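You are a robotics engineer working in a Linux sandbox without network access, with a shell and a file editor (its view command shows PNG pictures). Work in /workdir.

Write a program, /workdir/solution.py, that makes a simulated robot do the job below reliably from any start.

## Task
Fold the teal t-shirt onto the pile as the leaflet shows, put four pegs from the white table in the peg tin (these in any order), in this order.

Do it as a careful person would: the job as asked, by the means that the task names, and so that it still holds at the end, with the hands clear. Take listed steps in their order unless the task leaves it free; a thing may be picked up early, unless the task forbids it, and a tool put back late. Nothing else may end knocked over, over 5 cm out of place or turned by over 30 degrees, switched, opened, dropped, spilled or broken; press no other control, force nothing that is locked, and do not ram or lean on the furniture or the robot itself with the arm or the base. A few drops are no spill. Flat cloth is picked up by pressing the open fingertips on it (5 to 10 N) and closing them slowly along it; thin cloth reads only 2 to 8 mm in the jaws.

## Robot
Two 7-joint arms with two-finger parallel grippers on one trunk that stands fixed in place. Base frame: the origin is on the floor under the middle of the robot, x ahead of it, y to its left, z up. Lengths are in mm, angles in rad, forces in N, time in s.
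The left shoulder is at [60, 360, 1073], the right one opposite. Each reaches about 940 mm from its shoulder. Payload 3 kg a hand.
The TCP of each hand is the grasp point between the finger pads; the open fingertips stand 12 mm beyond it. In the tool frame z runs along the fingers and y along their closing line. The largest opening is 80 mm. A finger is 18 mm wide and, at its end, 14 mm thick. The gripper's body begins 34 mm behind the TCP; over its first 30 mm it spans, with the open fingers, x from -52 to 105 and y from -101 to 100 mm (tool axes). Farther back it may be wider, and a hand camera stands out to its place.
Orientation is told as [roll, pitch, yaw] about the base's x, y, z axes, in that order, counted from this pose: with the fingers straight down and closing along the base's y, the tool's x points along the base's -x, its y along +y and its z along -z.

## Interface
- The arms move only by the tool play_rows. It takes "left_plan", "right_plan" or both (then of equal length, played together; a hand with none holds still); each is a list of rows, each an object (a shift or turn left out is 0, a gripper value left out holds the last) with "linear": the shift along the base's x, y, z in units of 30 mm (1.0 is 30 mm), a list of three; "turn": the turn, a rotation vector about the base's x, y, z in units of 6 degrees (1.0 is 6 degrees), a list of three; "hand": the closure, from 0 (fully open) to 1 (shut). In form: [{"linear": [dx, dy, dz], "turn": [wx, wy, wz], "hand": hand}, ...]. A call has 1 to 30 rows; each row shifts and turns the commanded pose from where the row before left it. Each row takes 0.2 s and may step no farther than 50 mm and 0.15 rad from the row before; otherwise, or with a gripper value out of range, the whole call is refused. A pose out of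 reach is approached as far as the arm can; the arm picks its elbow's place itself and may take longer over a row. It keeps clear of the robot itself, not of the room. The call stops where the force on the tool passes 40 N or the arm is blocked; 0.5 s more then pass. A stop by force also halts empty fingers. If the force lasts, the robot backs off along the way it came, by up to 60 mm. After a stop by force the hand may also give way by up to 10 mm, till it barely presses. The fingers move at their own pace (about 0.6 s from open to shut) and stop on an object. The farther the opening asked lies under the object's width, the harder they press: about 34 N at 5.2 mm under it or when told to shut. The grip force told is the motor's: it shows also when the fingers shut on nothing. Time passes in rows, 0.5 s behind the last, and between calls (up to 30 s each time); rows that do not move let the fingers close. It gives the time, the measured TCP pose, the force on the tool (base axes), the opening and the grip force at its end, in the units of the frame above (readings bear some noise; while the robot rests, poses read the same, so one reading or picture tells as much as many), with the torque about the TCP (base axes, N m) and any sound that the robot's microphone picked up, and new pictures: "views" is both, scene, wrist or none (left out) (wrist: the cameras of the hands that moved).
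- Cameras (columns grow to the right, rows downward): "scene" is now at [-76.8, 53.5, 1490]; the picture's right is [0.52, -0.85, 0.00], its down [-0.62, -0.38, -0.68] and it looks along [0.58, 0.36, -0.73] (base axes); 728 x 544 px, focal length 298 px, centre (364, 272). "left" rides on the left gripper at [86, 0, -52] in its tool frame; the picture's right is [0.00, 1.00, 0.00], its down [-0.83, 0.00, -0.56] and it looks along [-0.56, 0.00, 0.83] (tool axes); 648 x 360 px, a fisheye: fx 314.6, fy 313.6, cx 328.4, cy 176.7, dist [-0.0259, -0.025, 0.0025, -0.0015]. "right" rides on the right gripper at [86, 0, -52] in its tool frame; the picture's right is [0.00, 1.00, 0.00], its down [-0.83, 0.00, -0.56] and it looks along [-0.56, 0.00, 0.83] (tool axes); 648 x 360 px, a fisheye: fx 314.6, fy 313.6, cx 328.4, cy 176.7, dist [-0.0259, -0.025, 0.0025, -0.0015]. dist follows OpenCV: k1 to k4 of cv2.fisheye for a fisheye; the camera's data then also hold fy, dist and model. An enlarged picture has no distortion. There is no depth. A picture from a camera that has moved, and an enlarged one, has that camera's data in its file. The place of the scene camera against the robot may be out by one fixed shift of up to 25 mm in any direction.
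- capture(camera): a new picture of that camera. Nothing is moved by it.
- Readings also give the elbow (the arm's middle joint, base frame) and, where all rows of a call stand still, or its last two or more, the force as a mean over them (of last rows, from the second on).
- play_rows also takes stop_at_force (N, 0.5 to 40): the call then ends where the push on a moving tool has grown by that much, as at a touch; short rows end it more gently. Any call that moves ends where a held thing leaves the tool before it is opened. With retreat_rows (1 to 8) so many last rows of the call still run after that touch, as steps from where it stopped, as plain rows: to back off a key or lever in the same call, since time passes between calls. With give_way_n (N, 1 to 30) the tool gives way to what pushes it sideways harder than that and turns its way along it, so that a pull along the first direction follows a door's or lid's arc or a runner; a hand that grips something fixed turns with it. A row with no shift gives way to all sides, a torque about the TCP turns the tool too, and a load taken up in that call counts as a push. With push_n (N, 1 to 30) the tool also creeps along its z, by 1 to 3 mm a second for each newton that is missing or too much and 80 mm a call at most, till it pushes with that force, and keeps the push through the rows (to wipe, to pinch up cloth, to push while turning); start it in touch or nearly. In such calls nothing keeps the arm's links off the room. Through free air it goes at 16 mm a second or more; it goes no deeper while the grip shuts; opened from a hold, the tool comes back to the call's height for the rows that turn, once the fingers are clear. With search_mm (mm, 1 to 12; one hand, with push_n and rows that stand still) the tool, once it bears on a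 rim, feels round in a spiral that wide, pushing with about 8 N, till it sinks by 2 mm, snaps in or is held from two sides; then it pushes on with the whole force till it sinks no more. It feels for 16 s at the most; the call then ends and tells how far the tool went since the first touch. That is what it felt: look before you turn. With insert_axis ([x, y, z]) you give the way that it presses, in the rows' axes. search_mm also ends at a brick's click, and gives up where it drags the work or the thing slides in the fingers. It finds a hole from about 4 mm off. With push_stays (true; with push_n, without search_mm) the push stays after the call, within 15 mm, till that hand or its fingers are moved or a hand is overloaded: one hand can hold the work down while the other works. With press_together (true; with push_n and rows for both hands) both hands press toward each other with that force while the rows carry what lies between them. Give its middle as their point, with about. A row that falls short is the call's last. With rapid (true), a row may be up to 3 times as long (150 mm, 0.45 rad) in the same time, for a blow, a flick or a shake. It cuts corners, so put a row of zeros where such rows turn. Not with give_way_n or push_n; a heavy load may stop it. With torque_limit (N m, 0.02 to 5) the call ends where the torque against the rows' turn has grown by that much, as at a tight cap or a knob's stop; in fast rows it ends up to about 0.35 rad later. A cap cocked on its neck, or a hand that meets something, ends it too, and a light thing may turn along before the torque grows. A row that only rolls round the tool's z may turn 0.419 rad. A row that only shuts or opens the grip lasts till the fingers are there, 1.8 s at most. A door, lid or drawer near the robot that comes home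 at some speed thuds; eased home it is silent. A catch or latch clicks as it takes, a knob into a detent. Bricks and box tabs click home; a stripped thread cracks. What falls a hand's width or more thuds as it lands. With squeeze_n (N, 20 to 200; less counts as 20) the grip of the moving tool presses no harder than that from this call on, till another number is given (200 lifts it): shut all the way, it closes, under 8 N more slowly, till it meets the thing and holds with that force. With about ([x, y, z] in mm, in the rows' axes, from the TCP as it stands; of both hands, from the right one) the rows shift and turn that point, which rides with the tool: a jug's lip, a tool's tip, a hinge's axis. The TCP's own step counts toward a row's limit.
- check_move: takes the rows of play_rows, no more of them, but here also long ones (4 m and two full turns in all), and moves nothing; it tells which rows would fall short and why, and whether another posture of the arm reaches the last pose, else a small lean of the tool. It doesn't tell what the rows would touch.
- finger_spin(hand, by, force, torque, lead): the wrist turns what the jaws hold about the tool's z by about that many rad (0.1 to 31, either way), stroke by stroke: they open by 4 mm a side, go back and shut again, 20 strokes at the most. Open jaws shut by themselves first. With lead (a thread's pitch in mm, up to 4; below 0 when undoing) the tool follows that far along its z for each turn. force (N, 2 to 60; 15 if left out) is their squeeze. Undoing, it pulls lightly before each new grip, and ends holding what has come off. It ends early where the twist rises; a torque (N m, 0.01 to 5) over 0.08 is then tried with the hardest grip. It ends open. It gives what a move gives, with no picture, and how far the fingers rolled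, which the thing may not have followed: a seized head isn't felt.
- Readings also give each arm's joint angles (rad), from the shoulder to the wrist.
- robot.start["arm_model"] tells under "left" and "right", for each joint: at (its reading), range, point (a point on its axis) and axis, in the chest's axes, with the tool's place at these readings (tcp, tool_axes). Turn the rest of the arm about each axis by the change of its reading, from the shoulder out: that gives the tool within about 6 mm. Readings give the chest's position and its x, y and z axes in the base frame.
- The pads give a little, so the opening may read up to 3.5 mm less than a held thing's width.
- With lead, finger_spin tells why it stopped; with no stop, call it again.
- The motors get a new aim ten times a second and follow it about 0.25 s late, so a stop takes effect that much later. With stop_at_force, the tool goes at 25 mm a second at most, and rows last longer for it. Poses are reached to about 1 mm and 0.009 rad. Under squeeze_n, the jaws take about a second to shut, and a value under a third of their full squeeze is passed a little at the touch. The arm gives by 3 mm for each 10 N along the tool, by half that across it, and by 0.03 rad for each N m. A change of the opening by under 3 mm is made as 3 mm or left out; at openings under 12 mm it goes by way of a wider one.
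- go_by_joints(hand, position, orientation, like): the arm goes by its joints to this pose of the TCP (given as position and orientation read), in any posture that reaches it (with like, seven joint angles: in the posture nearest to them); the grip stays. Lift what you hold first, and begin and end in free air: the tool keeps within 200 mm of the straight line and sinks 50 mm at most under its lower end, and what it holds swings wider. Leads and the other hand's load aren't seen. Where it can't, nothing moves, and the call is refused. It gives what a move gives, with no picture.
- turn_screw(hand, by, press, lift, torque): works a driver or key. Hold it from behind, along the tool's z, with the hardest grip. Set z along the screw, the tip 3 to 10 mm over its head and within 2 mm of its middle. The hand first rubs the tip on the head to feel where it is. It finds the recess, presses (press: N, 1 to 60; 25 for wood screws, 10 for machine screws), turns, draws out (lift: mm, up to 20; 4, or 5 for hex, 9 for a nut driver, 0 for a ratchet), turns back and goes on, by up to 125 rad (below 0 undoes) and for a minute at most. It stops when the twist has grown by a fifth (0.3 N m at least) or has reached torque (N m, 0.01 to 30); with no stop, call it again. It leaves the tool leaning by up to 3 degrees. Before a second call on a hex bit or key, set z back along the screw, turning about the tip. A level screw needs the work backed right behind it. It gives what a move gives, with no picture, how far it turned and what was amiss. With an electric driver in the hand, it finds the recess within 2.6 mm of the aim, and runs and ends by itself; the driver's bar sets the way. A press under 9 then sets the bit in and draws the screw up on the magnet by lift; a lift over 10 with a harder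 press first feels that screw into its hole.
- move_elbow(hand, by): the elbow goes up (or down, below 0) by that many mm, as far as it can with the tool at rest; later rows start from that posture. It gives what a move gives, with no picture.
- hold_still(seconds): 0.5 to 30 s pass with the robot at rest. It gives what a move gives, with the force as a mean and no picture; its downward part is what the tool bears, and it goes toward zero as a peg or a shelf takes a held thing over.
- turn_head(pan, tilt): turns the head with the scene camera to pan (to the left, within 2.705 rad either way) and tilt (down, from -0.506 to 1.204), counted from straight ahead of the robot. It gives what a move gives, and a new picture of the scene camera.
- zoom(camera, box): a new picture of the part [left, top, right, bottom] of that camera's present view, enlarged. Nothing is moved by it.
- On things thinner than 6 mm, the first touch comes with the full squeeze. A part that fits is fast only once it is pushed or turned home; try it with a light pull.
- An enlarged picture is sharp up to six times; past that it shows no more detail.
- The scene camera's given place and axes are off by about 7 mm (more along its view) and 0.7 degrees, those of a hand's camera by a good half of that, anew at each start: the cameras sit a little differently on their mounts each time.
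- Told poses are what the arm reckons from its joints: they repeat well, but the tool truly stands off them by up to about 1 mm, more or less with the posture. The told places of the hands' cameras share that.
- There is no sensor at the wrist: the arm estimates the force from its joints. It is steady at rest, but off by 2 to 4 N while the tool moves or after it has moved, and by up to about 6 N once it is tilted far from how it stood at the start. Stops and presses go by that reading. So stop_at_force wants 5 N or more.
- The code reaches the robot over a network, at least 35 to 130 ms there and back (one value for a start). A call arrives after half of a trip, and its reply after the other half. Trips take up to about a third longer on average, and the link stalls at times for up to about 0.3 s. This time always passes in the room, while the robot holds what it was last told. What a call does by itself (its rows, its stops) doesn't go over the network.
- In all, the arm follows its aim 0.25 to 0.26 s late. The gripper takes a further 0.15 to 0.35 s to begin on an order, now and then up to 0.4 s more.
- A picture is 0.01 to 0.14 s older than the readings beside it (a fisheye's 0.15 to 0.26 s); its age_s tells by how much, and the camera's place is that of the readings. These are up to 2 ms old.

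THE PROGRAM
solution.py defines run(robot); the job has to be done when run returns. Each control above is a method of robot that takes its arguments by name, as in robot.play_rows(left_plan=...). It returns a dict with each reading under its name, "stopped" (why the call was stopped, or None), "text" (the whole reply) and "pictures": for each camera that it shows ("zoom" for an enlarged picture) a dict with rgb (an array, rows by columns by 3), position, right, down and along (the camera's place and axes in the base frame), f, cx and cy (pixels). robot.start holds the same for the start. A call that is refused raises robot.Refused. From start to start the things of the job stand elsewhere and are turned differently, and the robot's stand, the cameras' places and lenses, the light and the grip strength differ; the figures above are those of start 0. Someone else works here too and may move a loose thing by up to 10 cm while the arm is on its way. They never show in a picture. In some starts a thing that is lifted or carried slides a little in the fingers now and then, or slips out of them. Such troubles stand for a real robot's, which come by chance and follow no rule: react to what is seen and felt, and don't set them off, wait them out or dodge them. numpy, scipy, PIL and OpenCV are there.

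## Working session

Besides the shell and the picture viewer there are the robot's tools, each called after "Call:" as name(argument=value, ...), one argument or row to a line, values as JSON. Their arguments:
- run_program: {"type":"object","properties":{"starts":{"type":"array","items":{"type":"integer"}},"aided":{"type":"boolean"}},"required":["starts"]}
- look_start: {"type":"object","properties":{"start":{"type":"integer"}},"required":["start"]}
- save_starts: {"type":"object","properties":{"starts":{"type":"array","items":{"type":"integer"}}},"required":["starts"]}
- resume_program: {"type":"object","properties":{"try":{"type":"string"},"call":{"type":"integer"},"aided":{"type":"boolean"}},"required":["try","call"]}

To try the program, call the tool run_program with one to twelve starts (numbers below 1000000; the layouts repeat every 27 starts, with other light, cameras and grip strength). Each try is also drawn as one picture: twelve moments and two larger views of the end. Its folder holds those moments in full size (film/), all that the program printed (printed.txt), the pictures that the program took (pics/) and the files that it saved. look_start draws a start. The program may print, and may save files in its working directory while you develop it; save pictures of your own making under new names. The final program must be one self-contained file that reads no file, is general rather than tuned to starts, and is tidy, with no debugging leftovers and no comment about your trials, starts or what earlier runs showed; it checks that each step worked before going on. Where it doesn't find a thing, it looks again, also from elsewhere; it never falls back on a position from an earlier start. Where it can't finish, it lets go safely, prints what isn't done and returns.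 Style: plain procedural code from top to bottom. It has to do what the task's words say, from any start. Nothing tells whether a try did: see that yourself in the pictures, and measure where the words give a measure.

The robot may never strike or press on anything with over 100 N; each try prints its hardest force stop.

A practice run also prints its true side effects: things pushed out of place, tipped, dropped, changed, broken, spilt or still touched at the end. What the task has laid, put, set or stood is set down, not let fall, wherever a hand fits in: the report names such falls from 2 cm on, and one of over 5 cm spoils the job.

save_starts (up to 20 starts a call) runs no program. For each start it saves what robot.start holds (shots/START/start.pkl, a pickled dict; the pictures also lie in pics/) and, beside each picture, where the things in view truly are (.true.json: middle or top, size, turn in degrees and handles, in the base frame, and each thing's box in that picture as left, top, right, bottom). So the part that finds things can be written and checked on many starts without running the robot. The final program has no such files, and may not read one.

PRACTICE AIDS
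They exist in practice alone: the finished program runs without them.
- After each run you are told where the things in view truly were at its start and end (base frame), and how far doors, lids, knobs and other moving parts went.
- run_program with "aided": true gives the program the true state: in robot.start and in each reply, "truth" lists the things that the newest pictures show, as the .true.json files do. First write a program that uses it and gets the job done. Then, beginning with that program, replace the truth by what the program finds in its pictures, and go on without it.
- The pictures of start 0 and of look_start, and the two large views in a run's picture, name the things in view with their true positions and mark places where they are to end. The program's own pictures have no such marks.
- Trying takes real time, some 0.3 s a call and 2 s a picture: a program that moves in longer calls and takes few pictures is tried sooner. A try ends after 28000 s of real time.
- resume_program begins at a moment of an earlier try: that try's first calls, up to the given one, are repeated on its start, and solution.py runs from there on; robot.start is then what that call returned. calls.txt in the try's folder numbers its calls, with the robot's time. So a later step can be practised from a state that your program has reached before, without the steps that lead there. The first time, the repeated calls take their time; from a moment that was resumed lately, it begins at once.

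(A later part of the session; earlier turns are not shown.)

```bash
cd /workdir/src; cat 20_vision.py 30_calibrate.py 40_survey.py
```

```text
# ---------------------------------------------------------------- pictures

def corrected(picture):
    """A picture's camera place and axes, with the error found for its mount taken out."""
    error = state["mounts"][picture["camera"]]
    axes = np.array([picture["right"], picture["down"], picture["along"]]).T
    return picture["position"] + axes @ error[:3], axes @ Rotation.from_rotvec(error[3:] / 1000).as_matrix()


def project(picture, points):
    """The pixels at which a picture shows these points."""
    place, axes = corrected(picture)
    x, y, z = np.moveaxis((np.asarray(points, float) - place) @ axes, -1, 0)
    if picture.get("model") == "fisheye":
        radius = np.hypot(x, y) + 1e-9
        angle = np.arctan2(radius, z)
        scale = angle * np.polyval([*picture["dist"][::-1], 1], angle ** 2) / radius
    else:
        scale = 1 / np.maximum(z, 1.0)
    return np.stack([picture["cx"] + picture["f"] * scale * x,
                     picture["cy"] + picture.get("fy", picture["f"]) * scale * y], -1) - 0.5


def photo(camera, box=None):
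    """A new picture, or the enlarged part of one."""
    if box is None:
        picture = call("capture", camera=camera)["pictures"][camera]
    else:
        picture = call("zoom", camera=camera, box=[int(v) for v in box])["pictures"]["zoom"]
    return dict(picture, camera=camera)


def scene_photo(centre, half, z=TABLE):
    """The scene camera's enlarged picture of a square on the table."""
    corners = [[centre[0] + i * half, centre[1] + j * half, z] for i in (-1, 1) for j in (-1, 1)]
    pixels = project(state["overview"], corners)
    height, width = state["overview"]["rgb"].shape[:2]
    return photo("scene", [*np.maximum(pixels.min(0), 0), *np.minimum(pixels.max(0), [width, height])])


def viewpoint(target, yaw, pitch, reach):
    """The pose from which a hand's camera looks at a point; at a pitch of 34 it looks straight down."""
    pose = at([0, 0], 0, yaw, -pitch * heading(yaw))
    pose[:3] = np.asarray(target) - turn_of(pose).apply(WRIST_CAMERA + reach * np.array([0.56, 0, -0.83]))
    return pose


def grid(centre, half, step):
    """The x and y of a square map seen from above, with the robot at the bottom."""
    offsets = np.arange(half, -half - step / 2, -step)
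    return np.stack(np.meshgrid(centre[0] + offsets, centre[1] + offsets, indexing="ij"), -1)


def lifted(xy, z):
    xy = np.asarray(xy, float)
    return np.concatenate([xy, np.broadcast_to(z, xy.shape[:-1])[..., None]], -1)


def top_view(picture, xy, z):
    """The picture's colours at these places of a level plane; black where it does not show them."""
    pixels = project(picture, lifted(xy, z)).astype(np.float32)
    return cv2.remap(picture["rgb"], pixels[..., 0], pixels[..., 1], cv2.INTER_LINEAR)


# ---------------------------------------------------------------- finding how the cameras sit

def disc(radius):
    return cv2.getStructuringElement(cv2.MORPH_ELLIPSE, (2 * int(radius) + 1,) * 2)


def opened(mask, radius):
    return cv2.morphologyEx(mask.astype(np.uint8), cv2.MORPH_OPEN, disc(radius)) > 0


def closed(mask, radius):
    return cv2.morphologyEx(mask.astype(np.uint8), cv2.MORPH_CLOSE, disc(radius)) > 0


def blobs(mask, least=1):
    """The connected parts of a mask, the largest first."""
    labels, count = ndimage.label(mask)
    sizes = np.bincount(labels.ravel(), minlength=count + 1)[1:]
    return [labels == i + 1 for i in np.argsort(-sizes) if sizes[i] >= least]


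def black_part(picture, expected, across, half, thinnest, areas, share):
    """The pixel at the middle of a black part of the gripper, sought on a plane through where it should be."""
    points = expected + grid([0, 0], half, 0.4) @ across
    pixels = project(picture, points).astype(np.float32)
    view = cv2.remap(picture["rgb"], pixels[..., 0], pixels[..., 1], cv2.INTER_LINEAR, borderValue=(128, 128, 128))
    light = cv2.GaussianBlur(view.max(-1), (0, 0), 1)
    black = opened(light < (1 - share) * np.percentile(light, 3) + share * np.percentile(light, 65), thinnest / 0.8)
    middles = [points[part].mean(0) for part in blobs(black) if areas[0] < part.sum() * 0.16 < areas[1]]
    return project(picture, min(middles, key=lambda p: np.linalg.norm(p - expected))) if middles else None


def sightings(picture, pose):
    """Where a picture shows a hand's camera housing, or in its own camera the two finger pads."""
    turn = turn_of(pose)
    if picture["camera"] == "scene":
        points = [pose[:3] + turn.apply(CAMERA_HOUSING)]
        axes = np.linalg.svd([points[0] - picture["position"]])[2][1:]
        pixels = [black_part(picture, points[0], axes, 60, 17, (550, 1500), 0.23)]
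    else:
        points = [pose[:3] + turn.apply(PAD * [1, side, 1]) for side in (-1, 1)]
        pixels = [black_part(picture, point, turn.as_matrix().T[1:], 28, 8, (300, 440), 0.47) for point in points]
    return [(picture, point, pixel) for point, pixel in zip(points, pixels) if pixel is not None]


def fit_mount(camera, seen):
    """Fit a camera's mounting error to the sightings. Gives how many of them agree with it."""
    usual = np.array([15, 15, 15, 8, 8, 8] if camera == "scene" else [3, 3, 5, 4, 4, 4])

    def misses(error):
        state["mounts"][camera] = error
        return np.array([(project(picture, point) - pixel) * np.linalg.norm(point - picture["position"]) / picture["f"]
                         for picture, point, pixel in seen]).reshape(-1, 2)

    error = np.zeros(6)
    for spread in (20, 5, 2, 1):
        weights = 2 / np.hypot(1, np.linalg.norm(misses(error), axis=1, keepdims=True) / spread) ** 2
        error = least_squares(lambda e: np.r_[(misses(e) * weights).ravel(), e / usual], error).x
    return int(np.sum(np.linalg.norm(misses(error), axis=1) < 2))


def learn_white(picture):
    """Keep the colour in which a camera sees the white table."""
    place, axes = corrected(picture)
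    view = top_view(picture, grid(place[:2] + axes[:2, 2] * (place[2] - TABLE) / -axes[2, 2], 200, 4), TABLE)
    pixels = view.reshape(-1, 3) + 1.0
    pixels = pixels[(pixels.min(1) > 0.65 * pixels.max(1)) & (pixels.max(1) > 50)]
    if len(pixels) < 100:
        raise GiveUp("the white table is not in view")
    state["white"][picture["camera"]] = np.median(pixels[pixels.sum(1) >= np.median(pixels.sum(1))], axis=0)


def calibrate():
    """Show both hands to the cameras in a few places, and so find the cameras' mounting errors."""
    move({hand: [raised(hand, 1100), rest_pose(hand)] for hand in HANDS})
    state["overview"] = dict(call("turn_head", pan=0.0, tilt=0.78)["pictures"]["scene"], camera="scene")
    learn_white(state["overview"])
    eye = state["overview"]["position"]
    seen = {camera: [] for camera in state["mounts"]}
    for x, y, z in ((480, 330, 880), (590, 160, 880), (440, 140, 1020), (430, 140, 880)):
        ways = {}
        for hand in HANDS:
            sight = np.array([x, y * SIDE[hand], z]) - eye
            lean = np.degrees(np.arctan2(-sight[2], np.hypot(*sight[:2]))) - 12
            ways[hand] = [at([x, y * SIDE[hand]], z, bearing(sight), -lean * unit(sight[:2]), 80)]
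        move(ways)
        for hand in HANDS:
            pose, own = pose_now(hand), photo(hand)
            housing = pose[:3] + turn_of(pose).apply(CAMERA_HOUSING)
            seen["scene"] += sightings(scene_photo(housing, 90, housing[2]), pose)
            seen[hand] += sightings(own, pose)
            if x > 550:
                learn_white(own)
    park(*HANDS)
    if min(fit_mount(camera, seen[camera]) for camera in seen) < 3:
        raise GiveUp("the cameras do not show the hands clearly")


# ---------------------------------------------------------------- finding the things on the table

def colours(picture, xy, z):
    """Masks of the job's colours at these places of a level plane."""
    view = top_view(picture, xy, z)
    balanced = cv2.GaussianBlur((view + 2.0) / state["white"][picture["camera"]], (0, 0), 0.7)
    hue, strength, light = cv2.split(cv2.cvtColor(balanced.astype(np.float32), cv2.COLOR_RGB2HSV))
    shown = ndimage.binary_erosion(view.any(-1), iterations=2, border_value=1)
    return {"shown": shown,
            "light": light,
            "white": shown & (strength < 0.1) & (light > 0.4),
            "teal": shown & (strength > 0.33) & (hue > 160) & (hue < 205),
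            "yellow": shown & (strength > 0.4) & (hue >= 40.5) & (hue < 65),
            "brown": shown & (strength > 0.4) & (hue >= 20) & (hue < 40.5),
            "red": shown & (strength > 0.55) & (np.abs(wrap(hue)) < 16),
            "cream": shown & (strength > 0.1) & (strength < 0.4) & (hue > 15) & (hue < 70) & (light > 0.6)}


def fit_box(picture, points, z, size):
    """Middle, direction and misfit of the box of that size whose outline, seen at mid height z, these points fill."""
    place = corrected(picture)[0]
    slant = (points.mean(0) - place[:2]) * size[2] / (place[2] - z)
    angles = np.arange(0, 360, 5.0)
    normals = heading(angles).T
    extent = (points @ normals.T).max(0) - np.abs(normals @ slant) / 2
    fits = []
    for angle in np.arange(-90, 90, 1.0):
        rest = extent - np.array(size[:2]) @ np.abs(heading(angles - angle)) / 2
        middle = rest @ normals / 36
        fits.append((np.sqrt(np.mean((rest - normals @ middle) ** 2)), angle, middle))
    misfit, angle, middle = min(fits, key=lambda fit: fit[0])
    return {"middle": middle, "angle": angle, "misfit": misfit}


def within(xy, box, size, margin=0.0):
    """Which of these places lie on a box's footprint."""
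    along = heading(box["angle"])
    offset = np.asarray(xy) - box["middle"]
    return (np.abs(offset @ along) < size[0] / 2 + margin) & (np.abs(offset @ leftward(along)) < size[1] / 2 + margin)


def on_table(xy, margin=0.0):
    """Which of these places lie behind the table's near edge."""
    return (np.asarray(xy) - state["edge"]) @ state["inward"] > margin


def edge_at(y):
    return state["edge"][0] - (y - state["edge"][1]) * state["inward"][1] / state["inward"][0]


def find_edge(xy, seen):
    """The table's near edge, from where the white top begins straight ahead of the robot."""
    top = blobs(opened(closed(seen["white"], 2), 12))[0]
    columns = np.flatnonzero((np.abs(xy[0, :, 1]) < 250) & top.any(0))
    nearest = np.where(top, xy[..., 0], np.inf).min(0)[columns]
    y, gap = xy[0, columns, 1], len(columns) // 2
    slope = np.median((nearest[gap:] - nearest[:-gap]) / (y[gap:] - y[:-gap]))
    state["edge"] = np.array([np.median(nearest - slope * y) + 15, 0.0])
    state["inward"] = unit([1, -slope])
    line = state["edge"] + np.arange(-900, 900, 5.0)[:, None] * leftward(state["inward"])
    rim = on_map(top, line + 10 * state["inward"]) & ~on_map(top, line - 40 * state["inward"])
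    ends = line[blobs(ndimage.binary_closing(rim, iterations=8))[0]] @ leftward(state["inward"])
    state["ends"] = ends.min(), ends.max()


def find_leaflet(xy, seen):
    """The part of the map that the leaflet covers, told by its print."""
    coloured = ndimage.binary_dilation(seen["teal"] | seen["yellow"] | seen["brown"] | seen["red"], iterations=8)
    strokes = seen["light"] < 0.85 * cv2.morphologyEx(seen["light"], cv2.MORPH_CLOSE, disc(3))
    paper = ndimage.uniform_filter(seen["white"] * 1.0, 15) > 0.3
    parts = blobs(closed(strokes & paper & ~coloured & seen["shown"] & on_table(xy, 200), 14), 1500)
    if not parts:
        raise GiveUp("the leaflet is not in view")
    front = xy[parts[0]]
    eye = state["overview"]["position"][:2]
    corners = (xy[0, 0] - np.r_[front, eye + 3 * (front - eye)])[:, ::-1] / MAP_STEP
    mask = cv2.fillConvexPoly(np.zeros(xy.shape[:2], np.uint8), cv2.convexHull(corners.astype(np.int32)), 1)
    state["leaflet"] = cv2.dilate(mask, disc(25 / MAP_STEP)) > 0


def on_map(mask, xy):
    """A mask of the table's map, read at other places."""
    index = np.round((MAP[0, 0] - np.asarray(xy)) / MAP_STEP).astype(int)
    return mask[np.clip(index[..., 0], 0, mask.shape[0] - 1), np.clip(index[..., 1], 0, mask.shape[1] - 1)]


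def gap_to(mask):
    """How far each place of the table's map is from a mask."""
    return cv2.distanceTransform((~mask).astype(np.uint8), cv2.DIST_L2, 5).clip(0, 1000) * MAP_STEP


def usable(xy):
    """Which of these places lie on the table and in front of the leaflet."""
    along = np.asarray(xy) @ leftward(state["inward"])
    return on_table(xy) & (along > state["ends"][0] - 60) & (along < state["ends"][1] + 60) & ~on_map(state["leaflet"], xy)


def find_pile(picture, near):
    xy = grid(near, 260, 1.5)
    seen = colours(picture, xy, PILE_TOP - 13)
    parts = blobs(opened(seen["yellow"] & usable(xy), 4), 8000)
    pile = fit_box(picture, xy[parts[0]], PILE_TOP - 13, PILE) if parts else None
    if pile is None or pile["misfit"] > 15:
        return None
    flower = ndimage.binary_fill_holes(parts[0]) & ~parts[0]
    if flower.any() and (xy[flower].mean(0) - pile["middle"]) @ heading(pile["angle"]) > 0:
        pile["angle"] = wrap(pile["angle"] + 180)
    return pile


def find_tin(picture, near):
    xy = grid(near, 220, 1.5)
    seen = colours(picture, xy, TABLE + TIN[2] / 2)
    red = seen["red"] & usable(xy) & ~ndimage.binary_dilation(opened(seen["yellow"], 5), iterations=30)
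    parts = blobs(closed(red, 4), 3500)
    tin = fit_box(picture, xy[parts[0]], TABLE + TIN[2] / 2, TIN) if parts else None
    return tin if tin and tin["misfit"] < 12 else None


def find_pegs(picture, xy, step):
    """The pegs that lie on the table in a picture; one that the shirt touches or hides is not free."""
    seen = colours(picture, xy, TABLE + PEG[2] / 2)
    others = opened(seen["yellow"], 6 / step) | opened(seen["red"], 4 / step)
    others = ndimage.binary_fill_holes(closed(others, 25 / step) | seen["teal"])
    brown = seen["brown"] & usable(xy) & (cv2.dilate((others & ~seen["teal"]).astype(np.uint8), disc(5 / step)) == 0)
    gap = ndimage.distance_transform_edt(~opened(seen["teal"], 3 / step)) * step
    pegs = []
    for part in blobs(closed(opened(brown, 1.6 / step), 4 / step), 250 / step ** 2):
        peg = fit_box(picture, xy[part], TABLE + PEG[2] / 2, PEG)
        jaws = within(xy, peg, (24, 56))
        peg["free"] = peg["misfit"] < 8.5 and not np.any(gap[jaws | part] < 2)
        pegs.append(peg)
    return pegs


def survey(hands=HANDS):
    """Look over the whole table with the scene camera: its map, the pegs on it, and the room between things."""
    park(*hands)
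    tiles = [scene_photo([680, y], 340) for y in (480, -480, 0)]
    seen = colours(state["overview"], MAP, TABLE)
    for tile in tiles:
        part = colours(tile, MAP, TABLE)
        seen = {name: np.where(part["shown"], part[name], seen[name]) for name in seen}
    if "edge" not in state:
        find_edge(MAP, seen)
        find_leaflet(MAP, seen)
    pegs = []
    for tile, low, high in zip(tiles, (240, -1000, -240), (1000, -240, 240)):
        pegs += [peg for peg in find_pegs(tile, MAP, MAP_STEP) if low - 5 < peg["middle"][1] < high + 5
                 and all(distance(peg["middle"], other["middle"]) > 15 for other in pegs)]
    things = opened(seen["teal"] | seen["yellow"] | seen["brown"] | seen["red"], 1) & usable(MAP)
    along = MAP @ leftward(state["inward"])
    clear = usable(MAP) & ~on_table(MAP, 600) & (along > state["ends"][0]) & (along < state["ends"][1])
    state["room"] = gap_to(~clear | ndimage.binary_fill_holes(things))
    state["heights"] = np.select([gap_to(opened(seen["teal"], 3) & usable(MAP)) < 100,
                                  gap_to(opened(seen["red"] | seen["yellow"], 3) & usable(MAP)) < 60],
                                 [TABLE + 120, TABLE + 72], PEG_CARRY)
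    return seen, pegs


def locate(name, colour, finder, seen):
    """Find the pile or the tin: roughly in the table's map, then closely in an enlarged picture."""
    for part in blobs(opened(seen[colour], 4) & usable(MAP), 800)[:3]:
        near = MAP[part].mean(0)
        found = finder(scene_photo(near, 210), near)
        if found:
            state[name] = found
            return
    raise GiveUp("the %s is not in view" % name)
```

```bash
cd /workdir/src; cat 50_pegs.py 60_pile.py 70_shirt.py
```

```text
# ---------------------------------------------------------------- pegs

def holds_peg(hand):
    return 5 < reading(hand, "opening") < 26


def pick_peg(hand, peg, lean=0.0):
    """Take a peg across its middle, with the fingers leaning along it by that angle."""
    for _ in range(3):
        yaw = easy_yaw(hand, peg["middle"], peg["angle"])
        move({hand: [raised(hand, 880), at(peg["middle"], 880, yaw, opening=80)]})
        close = find_pegs(photo(hand), grid(peg["middle"], 150, 1.0), 1.0)
        close = [other for other in close if other["free"]]
        if not close:
            return False
        expected, peg = peg, min(close, key=lambda other: distance(other["middle"], peg["middle"]))
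        if distance(peg["middle"], expected["middle"]) < 15:
            break
    yaw = easy_yaw(hand, peg["middle"], peg["angle"])
    leaning = lean * heading(yaw)
    move({hand: [at(peg["middle"], TABLE + 50, yaw, leaning, 40)]})
    if move({hand: [at(peg["middle"], TABLE + 16, yaw, leaning)]}, stop_at_force=15):
        set_jaws([hand], 0, squeeze_n=40)
    move({hand: [raised(hand, PEG_CARRY)]}, step=25)
    if not holds_peg(hand):
        set_jaws([hand], 60)
    return holds_peg(hand)


def carry_peg(hand, pose):
    """Carry the peg to above its place, as low as the things on the way allow."""
    start = pose_now(hand)
    way = start[:2] + np.linspace(0, 1, 40)[:, None] * (pose[:2] - start[:2])
    height = on_map(state["heights"], way).max()
    move({hand: [raised(hand, height), np.r_[pose[:2], max(height, pose[2]), pose[3:]], pose]}, step=35)
    return holds_peg(hand)


def set_peg_down(hand, floor, highest):
    """Lower the peg till it rests, and let go unless it rests too high."""
    pose = pose_now(hand)
    move({hand: [np.r_[pose[:2], floor + 16, pose[3:]]]}, stop_at_force=7)
    rests = reading(hand, "position")[2] < highest
    if rests:
        set_jaws([hand], 30)
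    move({hand: [raised(hand, 830)]}, step=20)
    return rests


def shift_peg(hand, peg, spot):
    """Lay a peg on another spot of the table."""
    if pick_peg(hand, peg) and carry_peg(hand, at(spot, PEG_CARRY, easy_yaw(hand, spot, bearing(spot - SHOULDER[hand])))):
        set_peg_down(hand, TABLE, np.inf)


def peg_into_tin(peg, count):
    """Lay a peg in the tin; the pegs go side by side in two layers."""
    def place():
        outward = unit(state["tin"]["middle"] - SHOULDER["left"])
        spot = state["tin"]["middle"] - 6 * outward + (13 if count % 2 else -13) * leftward(outward)
        pose = with_reach("left", at(spot, TABLE + 30, bearing(outward)))
        pose[2] = TABLE + 70
        return pose

    if not pick_peg("left", peg, min(22, np.linalg.norm(place()[4:6]))):
        return False
    for attempt in range(3):
        if not carry_peg("left", place()):
            return False
        if set_peg_down("left", TABLE + 4, TABLE + 52 + 20 * attempt):
            return True
        locate("tin", "red", find_tin, survey()[0])
    return False


def in_easy_reach(hand, xy):
    gap = np.linalg.norm(np.asarray(xy) - SHOULDER[hand], axis=-1)
    return (gap > 330) & (gap < 785)


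def free_spot(allowed, near):
    """The allowed spot with room for a peg and the fingers that is nearest to a place."""
    for room in (75, 60, 48):
        spots = MAP[allowed & (state["room"] > room)]
        if len(spots):
            return spots[np.argmin(np.linalg.norm(spots - near, axis=1))]
    return None


def hand_over_spot(peg):
    return free_spot(in_easy_reach("left", MAP) & in_easy_reach("right", MAP), peg["middle"])


def clear_pegs(area, hands=HANDS):
    """Move the pegs that can be taken out of an area of the map, to the tin's side where they can get there."""
    for _ in range(12):
        pegs = [peg for peg in survey(hands)[1] if peg["free"] and on_map(area, peg["middle"])
                and any(reaches(hand, peg["middle"], 10) for hand in hands)]
        if not pegs:
            return
        peg = max(pegs, key=lambda other: other["middle"][1])
        hand = next(hand for hand in hands if reaches(hand, peg["middle"], 10))
        spot = hand_over_spot(peg) if hand == "right" and len(hands) == 2 else None
        if spot is None:
            spot = free_spot(in_easy_reach(hand, MAP) & ~area, [500, 450 * SIDE[hand]])
        if spot is None:
            return
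        shift_peg(hand, peg, spot)


def pegs_into_tin():
    """Put every peg that lies on the table in the tin. Gives how many went in."""
    count = 0
    for _ in range(20):
        seen, pegs = survey()
        pegs = [peg for peg in pegs if peg["misfit"] < 12]
        if not pegs:
            break
        locate("tin", "red", find_tin, seen)
        peg = max(pegs, key=lambda other: other["middle"][1])
        if reaches("left", peg["middle"], 15):
            count += peg_into_tin(peg, count)
        elif reaches("right", peg["middle"], 25) and hand_over_spot(peg) is not None:
            shift_peg("right", peg, hand_over_spot(peg))
        else:
            break
    return count


# ---------------------------------------------------------------- sliding the pile

def push_pile(side, length, turn, loaded):
    """Push one side of the pile with both open fingers; side is the push's direction, counted from the collar's."""
    pile = state["pile"]
    angle = pile["angle"] + side
    depth = (PILE_REACH[0] if side % 180 == 0 else PILE_REACH[1]) + 12
    lean = 42 if loaded else 0

    def pose(middle, direction, back, z):
        return at(middle - (depth + back) * heading(direction), z, yaw + direction - angle, lean * heading(direction), 80)

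    yaw = easy_yaw("right", pile["middle"], angle + 180, 360 if loaded or side == 180 else 180, turn)
    end = pile["middle"] + length * heading(angle + turn / 2)
    z = TABLE + 30
    move({"right": [raised("right", 900), pose(pile["middle"], angle, 25, 900), pose(pile["middle"], angle, 25, z + 45)]})
    if move({"right": [pose(pile["middle"], angle, 25, z)]}, stop_at_force=10):
        move({"right": [pose(pile["middle"], angle, 0, z), pose(end, angle + turn, 0, z)]}, step=9)
    last = pose_now("right")
    last[:2] -= 25 * heading(angle + turn)
    move({"right": [last, np.r_[last[:2], 900, last[3:]]]}, step=30)
    park("right")


def slide_pile(goal, goal_angle, tolerance, look, loaded):
    """Bring the pile to a place by pushes on its sides, looking after each. Tells whether it is there."""
    for _ in range(8):
        pile = state["pile"]
        if distance(pile["middle"], goal) < tolerance:
            return True
        lengths = {side: (goal - pile["middle"]) @ heading(pile["angle"] + side) for side in (0, 180, 90, -90)}
        side = next(side for side in (180, -90, 90, 0) if lengths[side] > 0.6 * tolerance)
        turn = np.clip(wrap(goal_angle - pile["angle"]), -lengths[side] / 12, lengths[side] / 12)
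        push_pile(side, lengths[side], turn, loaded)
        look()
    return distance(state["pile"]["middle"], goal) < tolerance


# ---------------------------------------------------------------- seeing the shirt

def shirt_mask(picture, z=TABLE + 3):
    """The part of the table's map that the shirt covers; what hangs over the edge is counted as if it lay flat."""
    over = np.maximum(0, (state["edge"] - MAP) @ state["inward"] - 10) * (picture["camera"] == "scene")
    seen = colours(picture, MAP + 0.6 * over[..., None] * state["inward"], z - 0.85 * over)
    teal = opened(seen["teal"] & ~state["leaflet"] & ~on_table(MAP, 620), 1)
    flower = gap_to(closed(opened(seen["cream"], 2) & on_table(MAP) & (gap_to(teal) < 40), 14)) < 6
    parts = blobs(closed(teal | flower, 1), 300)
    parts = [part for part in parts if np.count_nonzero(part & teal) > 0.5 * np.count_nonzero(part)]
    state["peg_gap"] = gap_to(opened(seen["brown"], 1) & usable(MAP) & (gap_to(flower) > 10))
    return ndimage.binary_fill_holes(parts[0]) if parts else np.zeros_like(teal)


def look_at_shirt(hands=HANDS):
    """The shirt's mask from the scene camera, with these hands out of the way."""
    park(*hands)
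    rough = MAP[shirt_mask(photo("scene"))]
    if not len(rough):
        raise GiveUp("the shirt is not in view")
    return shirt_mask(scene_photo((rough.min(0) + rough.max(0)) / 2, np.ptp(rough, axis=0).max() / 2 + 50))


def laid(shape, points):
    """Where points of the shirt's pattern lie for a shape: [x, y, collar's way, way of a fold, fold's distance]."""
    points = np.asarray(points, float) - [225, 0]
    points = points - 2 * np.maximum(0, points @ heading(shape[3]) - shape[4])[..., None] * heading(shape[3])
    return shape[:2] + points @ [heading(shape[2]), heading(shape[2] + 90)]


def drawn(shape, xy):
    """Which places of a square map the shirt covers in that shape."""
    corners = ((xy[0, 0] - laid(shape, SHIRT))[:, ::-1] / (xy[0, 0, 0] - xy[1, 0, 0]) * 16).astype(np.int32)
    folded = (SHIRT - [225, 0]) @ heading(shape[3]) > shape[4]
    canvas = np.zeros(xy.shape[:2], np.uint8)
    for part in (folded, ~folded):
        if part.any():
            cv2.fillPoly(canvas, [corners[part]], 1, shift=4)
    return canvas > 0


def fit_shirt(mask, folds):
    """The shape, flat or folded once, that is most like the mask, and the share by which they differ."""
    middle = MAP[mask].mean(0)
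    xy = grid(middle, 360, 4)
    seen = on_map(mask, xy)

    def misfit(shape):
        return np.count_nonzero(drawn(shape, xy) ^ seen) / np.count_nonzero(seen)

    shapes = []
    for fold in folds:
        offset = xy[drawn(np.r_[middle, 0, fold], xy)].mean(0) - middle
        shapes += [np.r_[middle - offset @ [heading(way), heading(way + 90)], way, fold] for way in range(0, 360, 12)]
    steps = np.r_[np.zeros((1, 5)), np.diag([10, 10, 5, 8, 15])]
    fits = [minimize(misfit, shape, method="Nelder-Mead", options={"initial_simplex": shape + steps, "maxfev": 250})
            for shape in sorted(shapes, key=misfit)[:12]]
    best = min(fits, key=lambda fit: fit.fun)
    return best.x, best.fun


def fit_flat(mask):
    """The flat shape with its collar toward the robot that holds the mask, and the share of it that is bare."""
    middle = MAP[mask].mean(0)
    xy = grid(middle, 330, 2)
    seen = on_map(mask, xy)

    def misfit(place):
        pattern = drawn(np.r_[place, 0, 400], xy)
        return (np.count_nonzero(pattern & ~seen) + 4 * np.count_nonzero(seen & ~pattern)) / np.count_nonzero(pattern)

    start = np.r_[middle, 180]
    fit = minimize(misfit, start, method="Nelder-Mead", options={"initial_simplex": start + np.eye(4, 3) * 8})
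    return np.r_[fit.x, 0, 400], fit.fun


def in_pattern(shape, mask):
    """The mask's points counted from the flat shape's hem toward its collar, and from its middle line."""
    return (MAP[mask] - shape[:2]) @ np.array([heading(shape[2]), heading(shape[2] + 90)]).T + [225, 0]


def best_bite(mask, near, outward, yaw, window):
    """The place near a corner, farthest in its outward direction, at which both fingertips come down on cloth."""
    xy = grid(near, window, 2.0).reshape(-1, 2)
    fits = (np.linalg.norm(xy - near, axis=1) < window) & (on_map(state["peg_gap"], xy) > 32) & on_table(xy, 12)
    for offset in ((0, 0), (BITE[0], 0), (-BITE[0], 0), (0, BITE[1]), (0, -BITE[1])):
        fits &= on_map(mask, xy + np.array(offset) @ [heading(yaw), heading(yaw + 90)])
    return xy[fits][np.argmax(xy[fits] @ outward)] if fits.any() else None


def flower_shows(x, y, z):
    """Whether the flower faces the robot on the shirt that hangs by its hem from this place."""
    patch = grid([z - 300, y], 70, 2.0)
    picture = scene_photo([x, y], 220, z - 280)
    seen = colours(picture, np.stack([np.full(patch.shape[:2], x), patch[..., 1]], -1), patch[..., 0])
    return np.mean(seen["cream"] | seen["brown"] | seen["red"]) > 0.06
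```

```bash
cd /workdir/src; cat 75_spread.py 80_fold.py 99_dev.py; sed -n '/^def run/,$p' ../solution.py
```

```text
# ---------------------------------------------------------------- taking hold of cloth

def holds_cloth(hand):
    return state["opening"][hand] == 0 and 0.8 < reading(hand, "opening") < 20


def pinch(bites, opening=28):
    """Press the open fingertips on the cloth at these poses, shut them and lift a little."""
    def above(height, jaws=np.nan):
        return {hand: [np.r_[pose[:2], pose[2] + height, pose[3:6], jaws]] for hand, pose in bites.items()}

    bites = {hand: with_reach(hand, pose) for hand, pose in bites.items()}
    move({hand: above(50, opening)[hand] + above(12)[hand] for hand in bites})
    if move(above(0), step=6):
        set_jaws(bites, 0, squeeze_n=200)
    move(above(15), step=15)
    return all(holds_cloth(hand) for hand in bites)


def let_go(*hands, opening=32):
    """Open the hands where they are and lift them."""
    set_jaws(hands, opening)
    move({hand: [raised(hand, 880)] for hand in hands}, step=35)


def take_corner(hand, corner, outward, yaw):
    """Find a corner of the shirt again with the hand's camera, and pinch it."""
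    if not reaches(hand, corner):
        yaw = bearing(corner - SHOULDER[hand])
    yaw = easy_yaw(hand, corner, yaw, 360)
    for depth in (0, 1, 1):
        move({hand: [raised(hand, 880), at(corner, 880, yaw, opening=28)]})
        corner = best_bite(shirt_mask(photo(hand)), corner, outward, yaw, 90)
        if corner is None or not reaches(hand, corner, 22):
            return False
        if pinch({hand: at(corner - 8 * depth * outward, TABLE + TIP - depth, yaw)}, BITE[2]):
            return True
        let_go(hand)
    return False


def take_pair(corners):
    """Pinch two corners, each given with its outward direction: the left one with the left hand."""
    corners = dict(zip(HANDS, sorted(corners, key=lambda corner: -corner[0][1])))
    first, second = sorted(HANDS, key=lambda hand: corners[hand][0][0])
    return take_in_turn(first, corners[first], second, corners[second])


def take_in_turn(first, near, second, far):
    """Pinch the nearer corner, draw it aside if it is in the other arm's way, and pinch the farther one."""
    line = near[0] - far[0]
    if not take_corner(first, *near, bearing(-line) + state.get('twist',0) * SIDE[first]):
        return False
    aside = 90 * SIDE[first] + np.clip(wrap(bearing(line) - 90 * SIDE[first]), -55, 55)
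    if abs(wrap(aside - bearing(line))) > 3:
        place = far[0] + (np.linalg.norm(line) - 30) * heading(aside)
        move({first: [at(place, TABLE + 45, easy_yaw(first, place, aside + 180 + state.get('twist',0) * SIDE[first], 360))]}, step=25)
    return take_corner(second, *far, aside + state.get('twist',0) * SIDE[second]) and holds_cloth(first)


# ---------------------------------------------------------------- spreading the shirt

def choose_work_place():
    """Find where the spread shirt's hem can lie: clear of the other things, and within reach of both hands."""
    things = within(MAP, state["tin"], TIN) | within(MAP, state["pile"], PILE, 8)
    state["clear"] = gap_to(things | (gap_to(state["leaflet"]) < 28))
    options = np.array([(edge_at(y) + depth, y) for depth in range(200, 451, 5) for y in range(-200, 201, 10)])
    options = options[[all(reaches(hand, place + [-22, 60 * SIDE[hand]]) for hand in HANDS) for place in options]]
    if abs(bearing(state["inward"])) > 12 or not len(options):
        raise GiveUp("no part of the table is within reach of both hands")
    room = on_map(state["clear"], options[:, None] - SHIRT).min(1)
    score = 3 * np.minimum(room, 18) + 0.2 * np.minimum(room, 45) + 0.3 * options[:, 0] - 0.04 * np.abs(options[:, 1])
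    state["hem"] = options[np.argmax(score)]


def work_area():
    return (np.abs(MAP[..., 1] - state["hem"][1]) < 330) & (MAP[..., 0] < state["hem"][0] + 100)


def pair(x, z, width, way=90.0, y=None):
    """The two hands' poses on a line through the work place, the left hand toward that direction."""
    middle = np.array([x, state["hem"][1] if y is None else y])
    return {hand: at(middle + SIDE[hand] * width / 2 * heading(way), z, way - 90 - (90 - state.get('twist',0)) * SIDE[hand]) for hand in HANDS}


def move_pair(waypoints, step):
    """Take both hands through these pairs of poses. Tells whether they still hold the shirt."""
    move({hand: [poses[hand] for poses in waypoints] for hand in HANDS}, step)
    return all(holds_cloth(hand) for hand in HANDS)


def trail(hand):
    """Lift the shirt clear of the table by one hand, and lay it out in a line toward that hand's side."""
    side, y = SIDE[hand], state["hem"][1]
    lanes = edge_at(y) + np.arange(150, 40, -10)
    line = np.stack([np.zeros(12), np.linspace(y - 260, y + 260, 12)], -1)
    x = max(lanes, key=lambda lane: min(90, on_map(state["clear"], line + [lane, 0]).min()))
    start = pose_now(hand)
    move({hand: [raised(hand, 1000), at((start[:2] + [x, y]) / 2, 1300, -90 * side)]}, step=40)
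    other = HANDS[hand == "left"]
    if holds_cloth(hand):
        move({hand: [at([x, y + 330 * side], 1300)]}, step=35)
        clear_pegs(work_area(), [other])
        move({hand: [at([x, y - 230 * side], 1300), at([x, y + 270 * side], 815)]}, step=35)
    return holds_cloth(hand)


def take_ends(mask):
    """Get two ends of a crumpled shirt: a tip of it, and then the tip that trails farthest behind that one."""
    points = MAP[mask]
    hand = "left" if reaches("left", points.mean(0)) else "right"
    other = HANDS[hand == "left"]
    outward = heading((160 - 55 * state["tries"]) * SIDE[hand])
    tip = best_bite(mask, points.mean(0), outward, bearing(-outward), 300)
    if tip is None or not take_corner(hand, tip, outward, bearing(-outward)) or not trail(hand):
        return False
    points = MAP[look_at_shirt([other])]
    offsets = points - pose_now(hand)[:2]
    farthest = np.argmax(np.linalg.norm(offsets, axis=1))
    outward = unit(offsets[farthest])
    return take_corner(other, points[farthest], outward, bearing(-outward)) and holds_cloth(hand)


def hang(z, widest):
    """Lift the shirt by both hands and draw it taut between them. Gives their distance, or None if it is lost."""
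    width = min(distance(pose_now("left"), pose_now("right")) - 10, widest)
    x = edge_at(state["hem"][1]) + 120
    if not move_pair([{hand: raised(hand, 800) for hand in HANDS}, pair(x + 40, 950, width), pair(x, z, width)], 35):
        return None
    slack = reading("right", "ft_force")[1] - reading("left", "ft_force")[1]
    while width < widest:
        width = min(width + 20, widest)
        if not move_pair([pair(x, z, width)], 10):
            return None
        if reading("right", "ft_force")[1] - reading("left", "ft_force")[1] > slack + 8:
            return width - 15
    return width


def lay(length, width):
    """Draw the hanging shirt over the table's edge, so that it comes to lie flat, and let it go."""
    edge, (x, y) = edge_at(state["hem"][1]), state["hem"]
    last = width
    while last > 290 and on_map(state["clear"], [[x, y + last / 2], [x, y - last / 2]]).min() < 25:
        last -= 10
    top = TABLE + length
    held = move_pair([pair(edge - 35, top + 10, width), pair(edge - 40, top - 140, width), pair(edge + 15, top - 190, width),
                      pair(edge + 0.38 * (x - edge), (top + TABLE) / 2 - 35, width), pair(x - 140, 870, width),
                      pair(x - 25, 800, last), pair(x - 15, 780, last)], 25)
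    let_go(*HANDS)
    return held


def swap_hands(width):
    """Lay the hem down pointing away from the robot and take it again the other way round."""
    x, y = edge_at(state["hem"][1]) + 200, state["hem"][1]
    if not move_pair([pair(x, 1200, width, 140, y - 170), pair(x, 900, width, 160, y + 20), pair(x, 775, width, 180, y + 150)], 30):
        return False
    near, far = (pose_now(hand)[:2] + [0, 15] for hand in HANDS)
    let_go(*HANDS)
    park("left")
    return take_in_turn("right", (near, heading(135)), "left", (far, heading(45)))


def corners_of(shape, point, outward):
    """Both of the pattern's mirrored corners as they lie, each with its outward direction."""
    ends = [laid(shape, np.array([point, point - 20 * unit(outward)]) * [1, side]) for side in (1, -1)]
    return [(corner, unit(corner - inner)) for corner, inner in ends]


def stick_out(mask, corners):
    """Whether the mask ends at each of these corners."""
    points = MAP[mask]
    nearby = [(points[np.linalg.norm(points - corner, axis=1) < 90] - corner) @ outward for corner, outward in corners]
    return all(len(offsets) and -45 < offsets.max() < 30 for offsets in nearby)


def spread_by_hem():
    """With both hem corners in the hands, lay the shirt face down with its collar toward the robot."""
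    width = hang(1200, 315)
    if width and flower_shows(*(pose_now("left")[:3] + pose_now("right")[:3]) / 2):
        width = hang(1200, 315) if swap_hands(width) else None
    return bool(width) and lay(450, width)


def put_down():
    """Lower whatever the hands still hold onto the work place and let it go."""
    for hand in HANDS:
        if holds_cloth(hand):
            place = [edge_at(state["hem"][1]) + 180, state["hem"][1] + 150 * SIDE[hand]]
            move({hand: [at(place, max(pose_now(hand)[2], 820)), at(place, 820)]}, step=35)
        if state["opening"][hand] == 0:
            let_go(hand)
        park(hand)


def spread():
    """Open the shirt step by step till it lies face down at the work place."""
    folds = [(way, far) for way in range(0, 360, 15) for far in range(0, 200, 25)] + [(0, 400)]
    for state["tries"] in range(TRIES):
        mask = look_at_shirt()
        shape, misfit = fit_shirt(mask, folds)
        hem, cuffs = corners_of(shape, np.array([0, 160]), [-1, 1]), corners_of(shape, np.array([325, 239]), [0.3, 1])
        note(mask, shape, misfit, stick_out(mask, hem), stick_out(mask, cuffs))
        if misfit < 0.25 and stick_out(mask, hem):
            variant(True); done = take_pair(hem) and spread_by_hem(); variant(False)
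            if done:
                return True
        elif take_pair(cuffs) if misfit < 0.25 and stick_out(mask, cuffs) else take_ends(mask):
            width = hang(1100, 520)
            if width:
                lay(335, width)
        put_down()
    return False

# ---------------------------------------------------------------- smoothing and folding the shirt

def stroke(shape, sides, start, end, lean=0.0):
    """Brush the open fingertips along between two points of the pattern, on these sides of the shirt."""
    ways = {}
    for hand in sides:
        a, b = laid(shape, np.array([start, end]) * [1, -SIDE[hand]])
        yaw = easy_yaw(hand, a, bearing(b - a) + (0 if lean else 180), 360)
        z = TABLE + 6 + heading(lean) @ [TIP, 9]
        ways[hand] = [raised(hand, 860)] + [at(xy, height, yaw, lean * unit(b - a), 50)
                                            for xy, height in ((a, 860), (a, z + 20), (a, z), (b, z), (b, 860))]
    move({hand: way[:3] for hand, way in ways.items()})
    move({hand: way[3:5] for hand, way in ways.items()}, step=15)
    move({hand: way[5:] for hand, way in ways.items()})


def smooth():
    """Brush the hem and the sleeves flat. Gives the shirt's shape and how much of it is still bare."""
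    mask = look_at_shirt()
    shape, bare = fit_flat(mask)
    note(mask, shape, bare, 'v%d' % state['variant'])
    stroke(shape, HANDS, (80, 115), (-25, 115), 20)
    stroke(shape, HANDS, (335, 110), (280, 260))
    mask = look_at_shirt()
    shape, bare = fit_flat(mask)
    note(mask, shape, bare)
    return shape, bare


def arc(start, end, height, count=8):
    """Poses that carry a flap over from one pose to another."""
    poses = []
    for angle in np.linspace(0, np.pi, count + 1)[1:]:
        pose = start + (end - start) * (1 - np.cos(angle)) / 2
        pose[2] += height * np.sin(angle)
        poses.append(pose)
    return poses


def turn_in(hand, shape, point, slant, short, height, drop):
    """Take the shirt's edge at a point of the pattern and lay it over the side's fold line."""
    mirror = [1, -SIDE[hand]]
    inward = shape[2] + SIDE[hand] * (90 + slant)
    corner = laid(shape, np.array(point) * mirror)
    yaw = easy_yaw(hand, corner, inward, 360)
    for depth in (10, 16, 22):
        move({hand: [raised(hand, 880), at(corner, 880, yaw, opening=28)]})
        line = corner + np.arange(-50, 90)[:, None] * heading(inward)
        covered = on_map(shirt_mask(photo(hand)), line)
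        if not covered.any():
            return False
        bite = line[np.argmax(covered)] + depth * heading(inward)
        if pinch({hand: at(bite, TABLE + TIP, yaw)}, 26):
            break
        let_go(hand)
    else:
        return False
    across = heading(shape[2] - 90 * SIDE[hand])
    flap = (bite - shape[:2]) @ across - 90
    end = at(bite - (2 * flap - short) * across, TABLE + drop, yaw - 2 * slant * SIDE[hand], opening=0)
    log('flap', flap)
    move({hand: arc(pose_now(hand), end, height)}, step=20)
    held = holds_cloth(hand)
    let_go(hand)
    return held


def widths(shape, mask):
    points = in_pattern(shape, mask)
    return np.array([[f(points[np.abs(points[:, 0] - u) < 12, 1], initial=0) for u in range(30, 400, 60)] for f in (np.min, np.max)])


def fold_sides(shape):
    """Fold the wearer's left side and sleeve in, then the right."""
    for hand in ("right", "left"):
        done = turn_in(hand, shape, (120, 160), 0, 35, 35, 35) and turn_in(hand, shape, (300, 224), -30, 45, 55, 50)
        mask = look_at_shirt()
        note(mask, shape, done, widths(shape, mask))
    return done


def close_pair(middle, z, way, width, lean=0.0):
    """Poses for both hands side by side, leaning apart to clear each other and forward by that angle."""
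    return {hand: at(middle + SIDE[hand] * width / 2 * heading(way + 90), z, way - 90 * SIDE[hand],
                     lean * heading(way) - 12 * SIDE[hand] * heading(way + 90)) for hand in HANDS}


def far_end(mask, way):
    """The middle of the far edge of the folded shirt, and its width there."""
    axes = np.array([heading(way), heading(way + 90)])
    points = MAP[mask] @ axes.T
    band = points[np.abs(points[:, 0] - points[:, 0].max() + 60) < 20, 1]
    low, high = np.percentile(band, [0.5, 99.5])
    ends = [points[np.abs(points[:, 1] - (low + high) / 2 - offset) < 8, 0].max() for offset in (-60, 60)]
    return np.array([np.mean(ends), (low + high) / 2]) @ axes, high - low


def take_end(middle, way, z, opening):
    """Pinch the folded shirt with both hands side by side."""
    for depth in (0, 8, 14):
        place = middle - depth * heading(way)
        move({hand: [raised(hand, 880), pose] for hand, pose in close_pair(place, 880, way, 240).items()})
        if pinch(close_pair(place, z - depth / 8, way, 124), opening):
            return True
        let_go(*HANDS)
    return False


def fold_hem(shape):
    """Fold the hem up to the collar."""
    way = wrap(shape[2] - 180)
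    hem, width = far_end(look_at_shirt(), way)
    if not take_end(hem - 20 * heading(way), way, TABLE + 14, 28):
        return False
    ends = close_pair(laid(shape, [415, 0]), TABLE + 50, way, 124, 20)
    move({hand: arc(pose_now(hand), ends[hand], 135, 10) for hand in HANDS}, step=25)
    held = all(holds_cloth(hand) for hand in HANDS)
    let_go(*HANDS, opening=34)
    return held

import time as _time, pickle as _pickle
_t0=_time.time()
def log(*a):
    with open('log.txt','a') as f: print(f"[{state['readings']['time']:.0f}s {_time.time()-_t0:.0f}r]",*[np.round(x,1).tolist() if isinstance(x,(np.ndarray,float)) else x for x in a],file=f)
_call=call
def call(control,**a):
    r=_call(control,**a); state['n']=state.get('n',0)+1
    bad=[k for k in r if 'out of reach' in k]
    if control in('play_rows',):
        hs=[h for h in HANDS if h+'_plan' in a]
        log('#%d'%state['n'],*[f"{h[0]} {np.round(pose_now(h)[:6]).astype(int).tolist()} F{r[h+'_ft_force']} o{r[h+'_opening']} g{r[h+'_grasp_force']}" for h in hs],(r['stopped'] or '')[:110],*[k[:30]+str(r[k])[:150] for k in bad])
    return r
def truth(name):
    return [t for t in state['readings'].get('truth',[]) if t['name']==name]
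def begin0(robot):
    state.update(white={},robot=robot,readings=dict(robot.start),opening={h:(80.0 if robot.start[h+'_opening']>70 else 0.0 if robot.start[h+'_grasp_force']>10 else robot.start[h+'_opening']) for h in HANDS},mounts={c:np.zeros(6) for c in('scene','left','right')})
BITE=[11,16,28]
def variant(on):
    v=state['variant'] if on else 0
    BITE[:]=[(11,16,28),(9,20,26),(11,9,22)][v]; state['twist']=[0,90,0][v]
_sp=scene_photo
def scene_photo(*a):
    state['last']=_sp(*a); return state['last']
def note(mask,*a,pts=None,z=743.,centre=None,half=330):
    t=truth('teal t-shirt'); t={k:t[0].get(k) for k in('own_corners','neck','lies_open','top_z')} if t else None
    state['k']=state.get('k',0)+1; log('NOTE',state['k'],*a,t)
    _pickle.dump(dict(mask=np.packbits(mask),a=a,t=t,edge=state['edge'],hem=state.get('hem'),n=state['n']),open('note%02d.pkl'%state['k'],'wb'))
    k=half/300; xy=grid([state['edge'][0]+220,state['hem'][1]] if centre is None else centre,half,k); im=top_view(state['last'],xy,z).copy()
    if pts is None and len(a) and np.shape(a[0])==(5,): pts=laid(a[0],SHIRT)
    for q in ([] if pts is None else pts): cv2.circle(im,tuple(((xy[0,0]-q)/k)[::-1].astype(int).tolist()),1,(255,0,0),-1)
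    cv2.putText(im,' '.join('%.2f'%x if isinstance(x,float) else str(x)[:14] for x in a[1:]),(2,30),0,1,(255,255,0),2)
    cv2.imwrite('note%02d.jpg'%state['k'],im[...,::-1])
def prep(robot):
    begin0(robot); calibrate()
    seen,pegs=survey(); locate('pile','yellow',find_pile,seen); locate('tin','red',find_tin,seen)
    choose_work_place(); log('EDGE',state['edge'],'hem',state['hem'],'pile',state['pile']['middle'],state['pile']['angle'],'tin',state['tin']['middle'])
def dump(name='state.pkl'):
    _pickle.dump({k:v for k,v in state.items() if k not in('robot','readings')},open(name,'wb')); log('DUMP',name,state['n'])
def run(robot):
    prep(robot); state['variant']=int(round(robot.start['right_position'][2]*10))%3; log('variant',state['variant']); clear_pegs(work_area())
    ok=spread(); log('spread',ok); dump('spread.pkl')
    if not ok: return
    shape,bare=smooth(); state['shape']=shape; dump('smooth.pkl')
    ok=fold_sides(shape); dump('sides.pkl')
    log('hem',fold_hem(shape)); note(look_at_shirt(),shape); dump()
```

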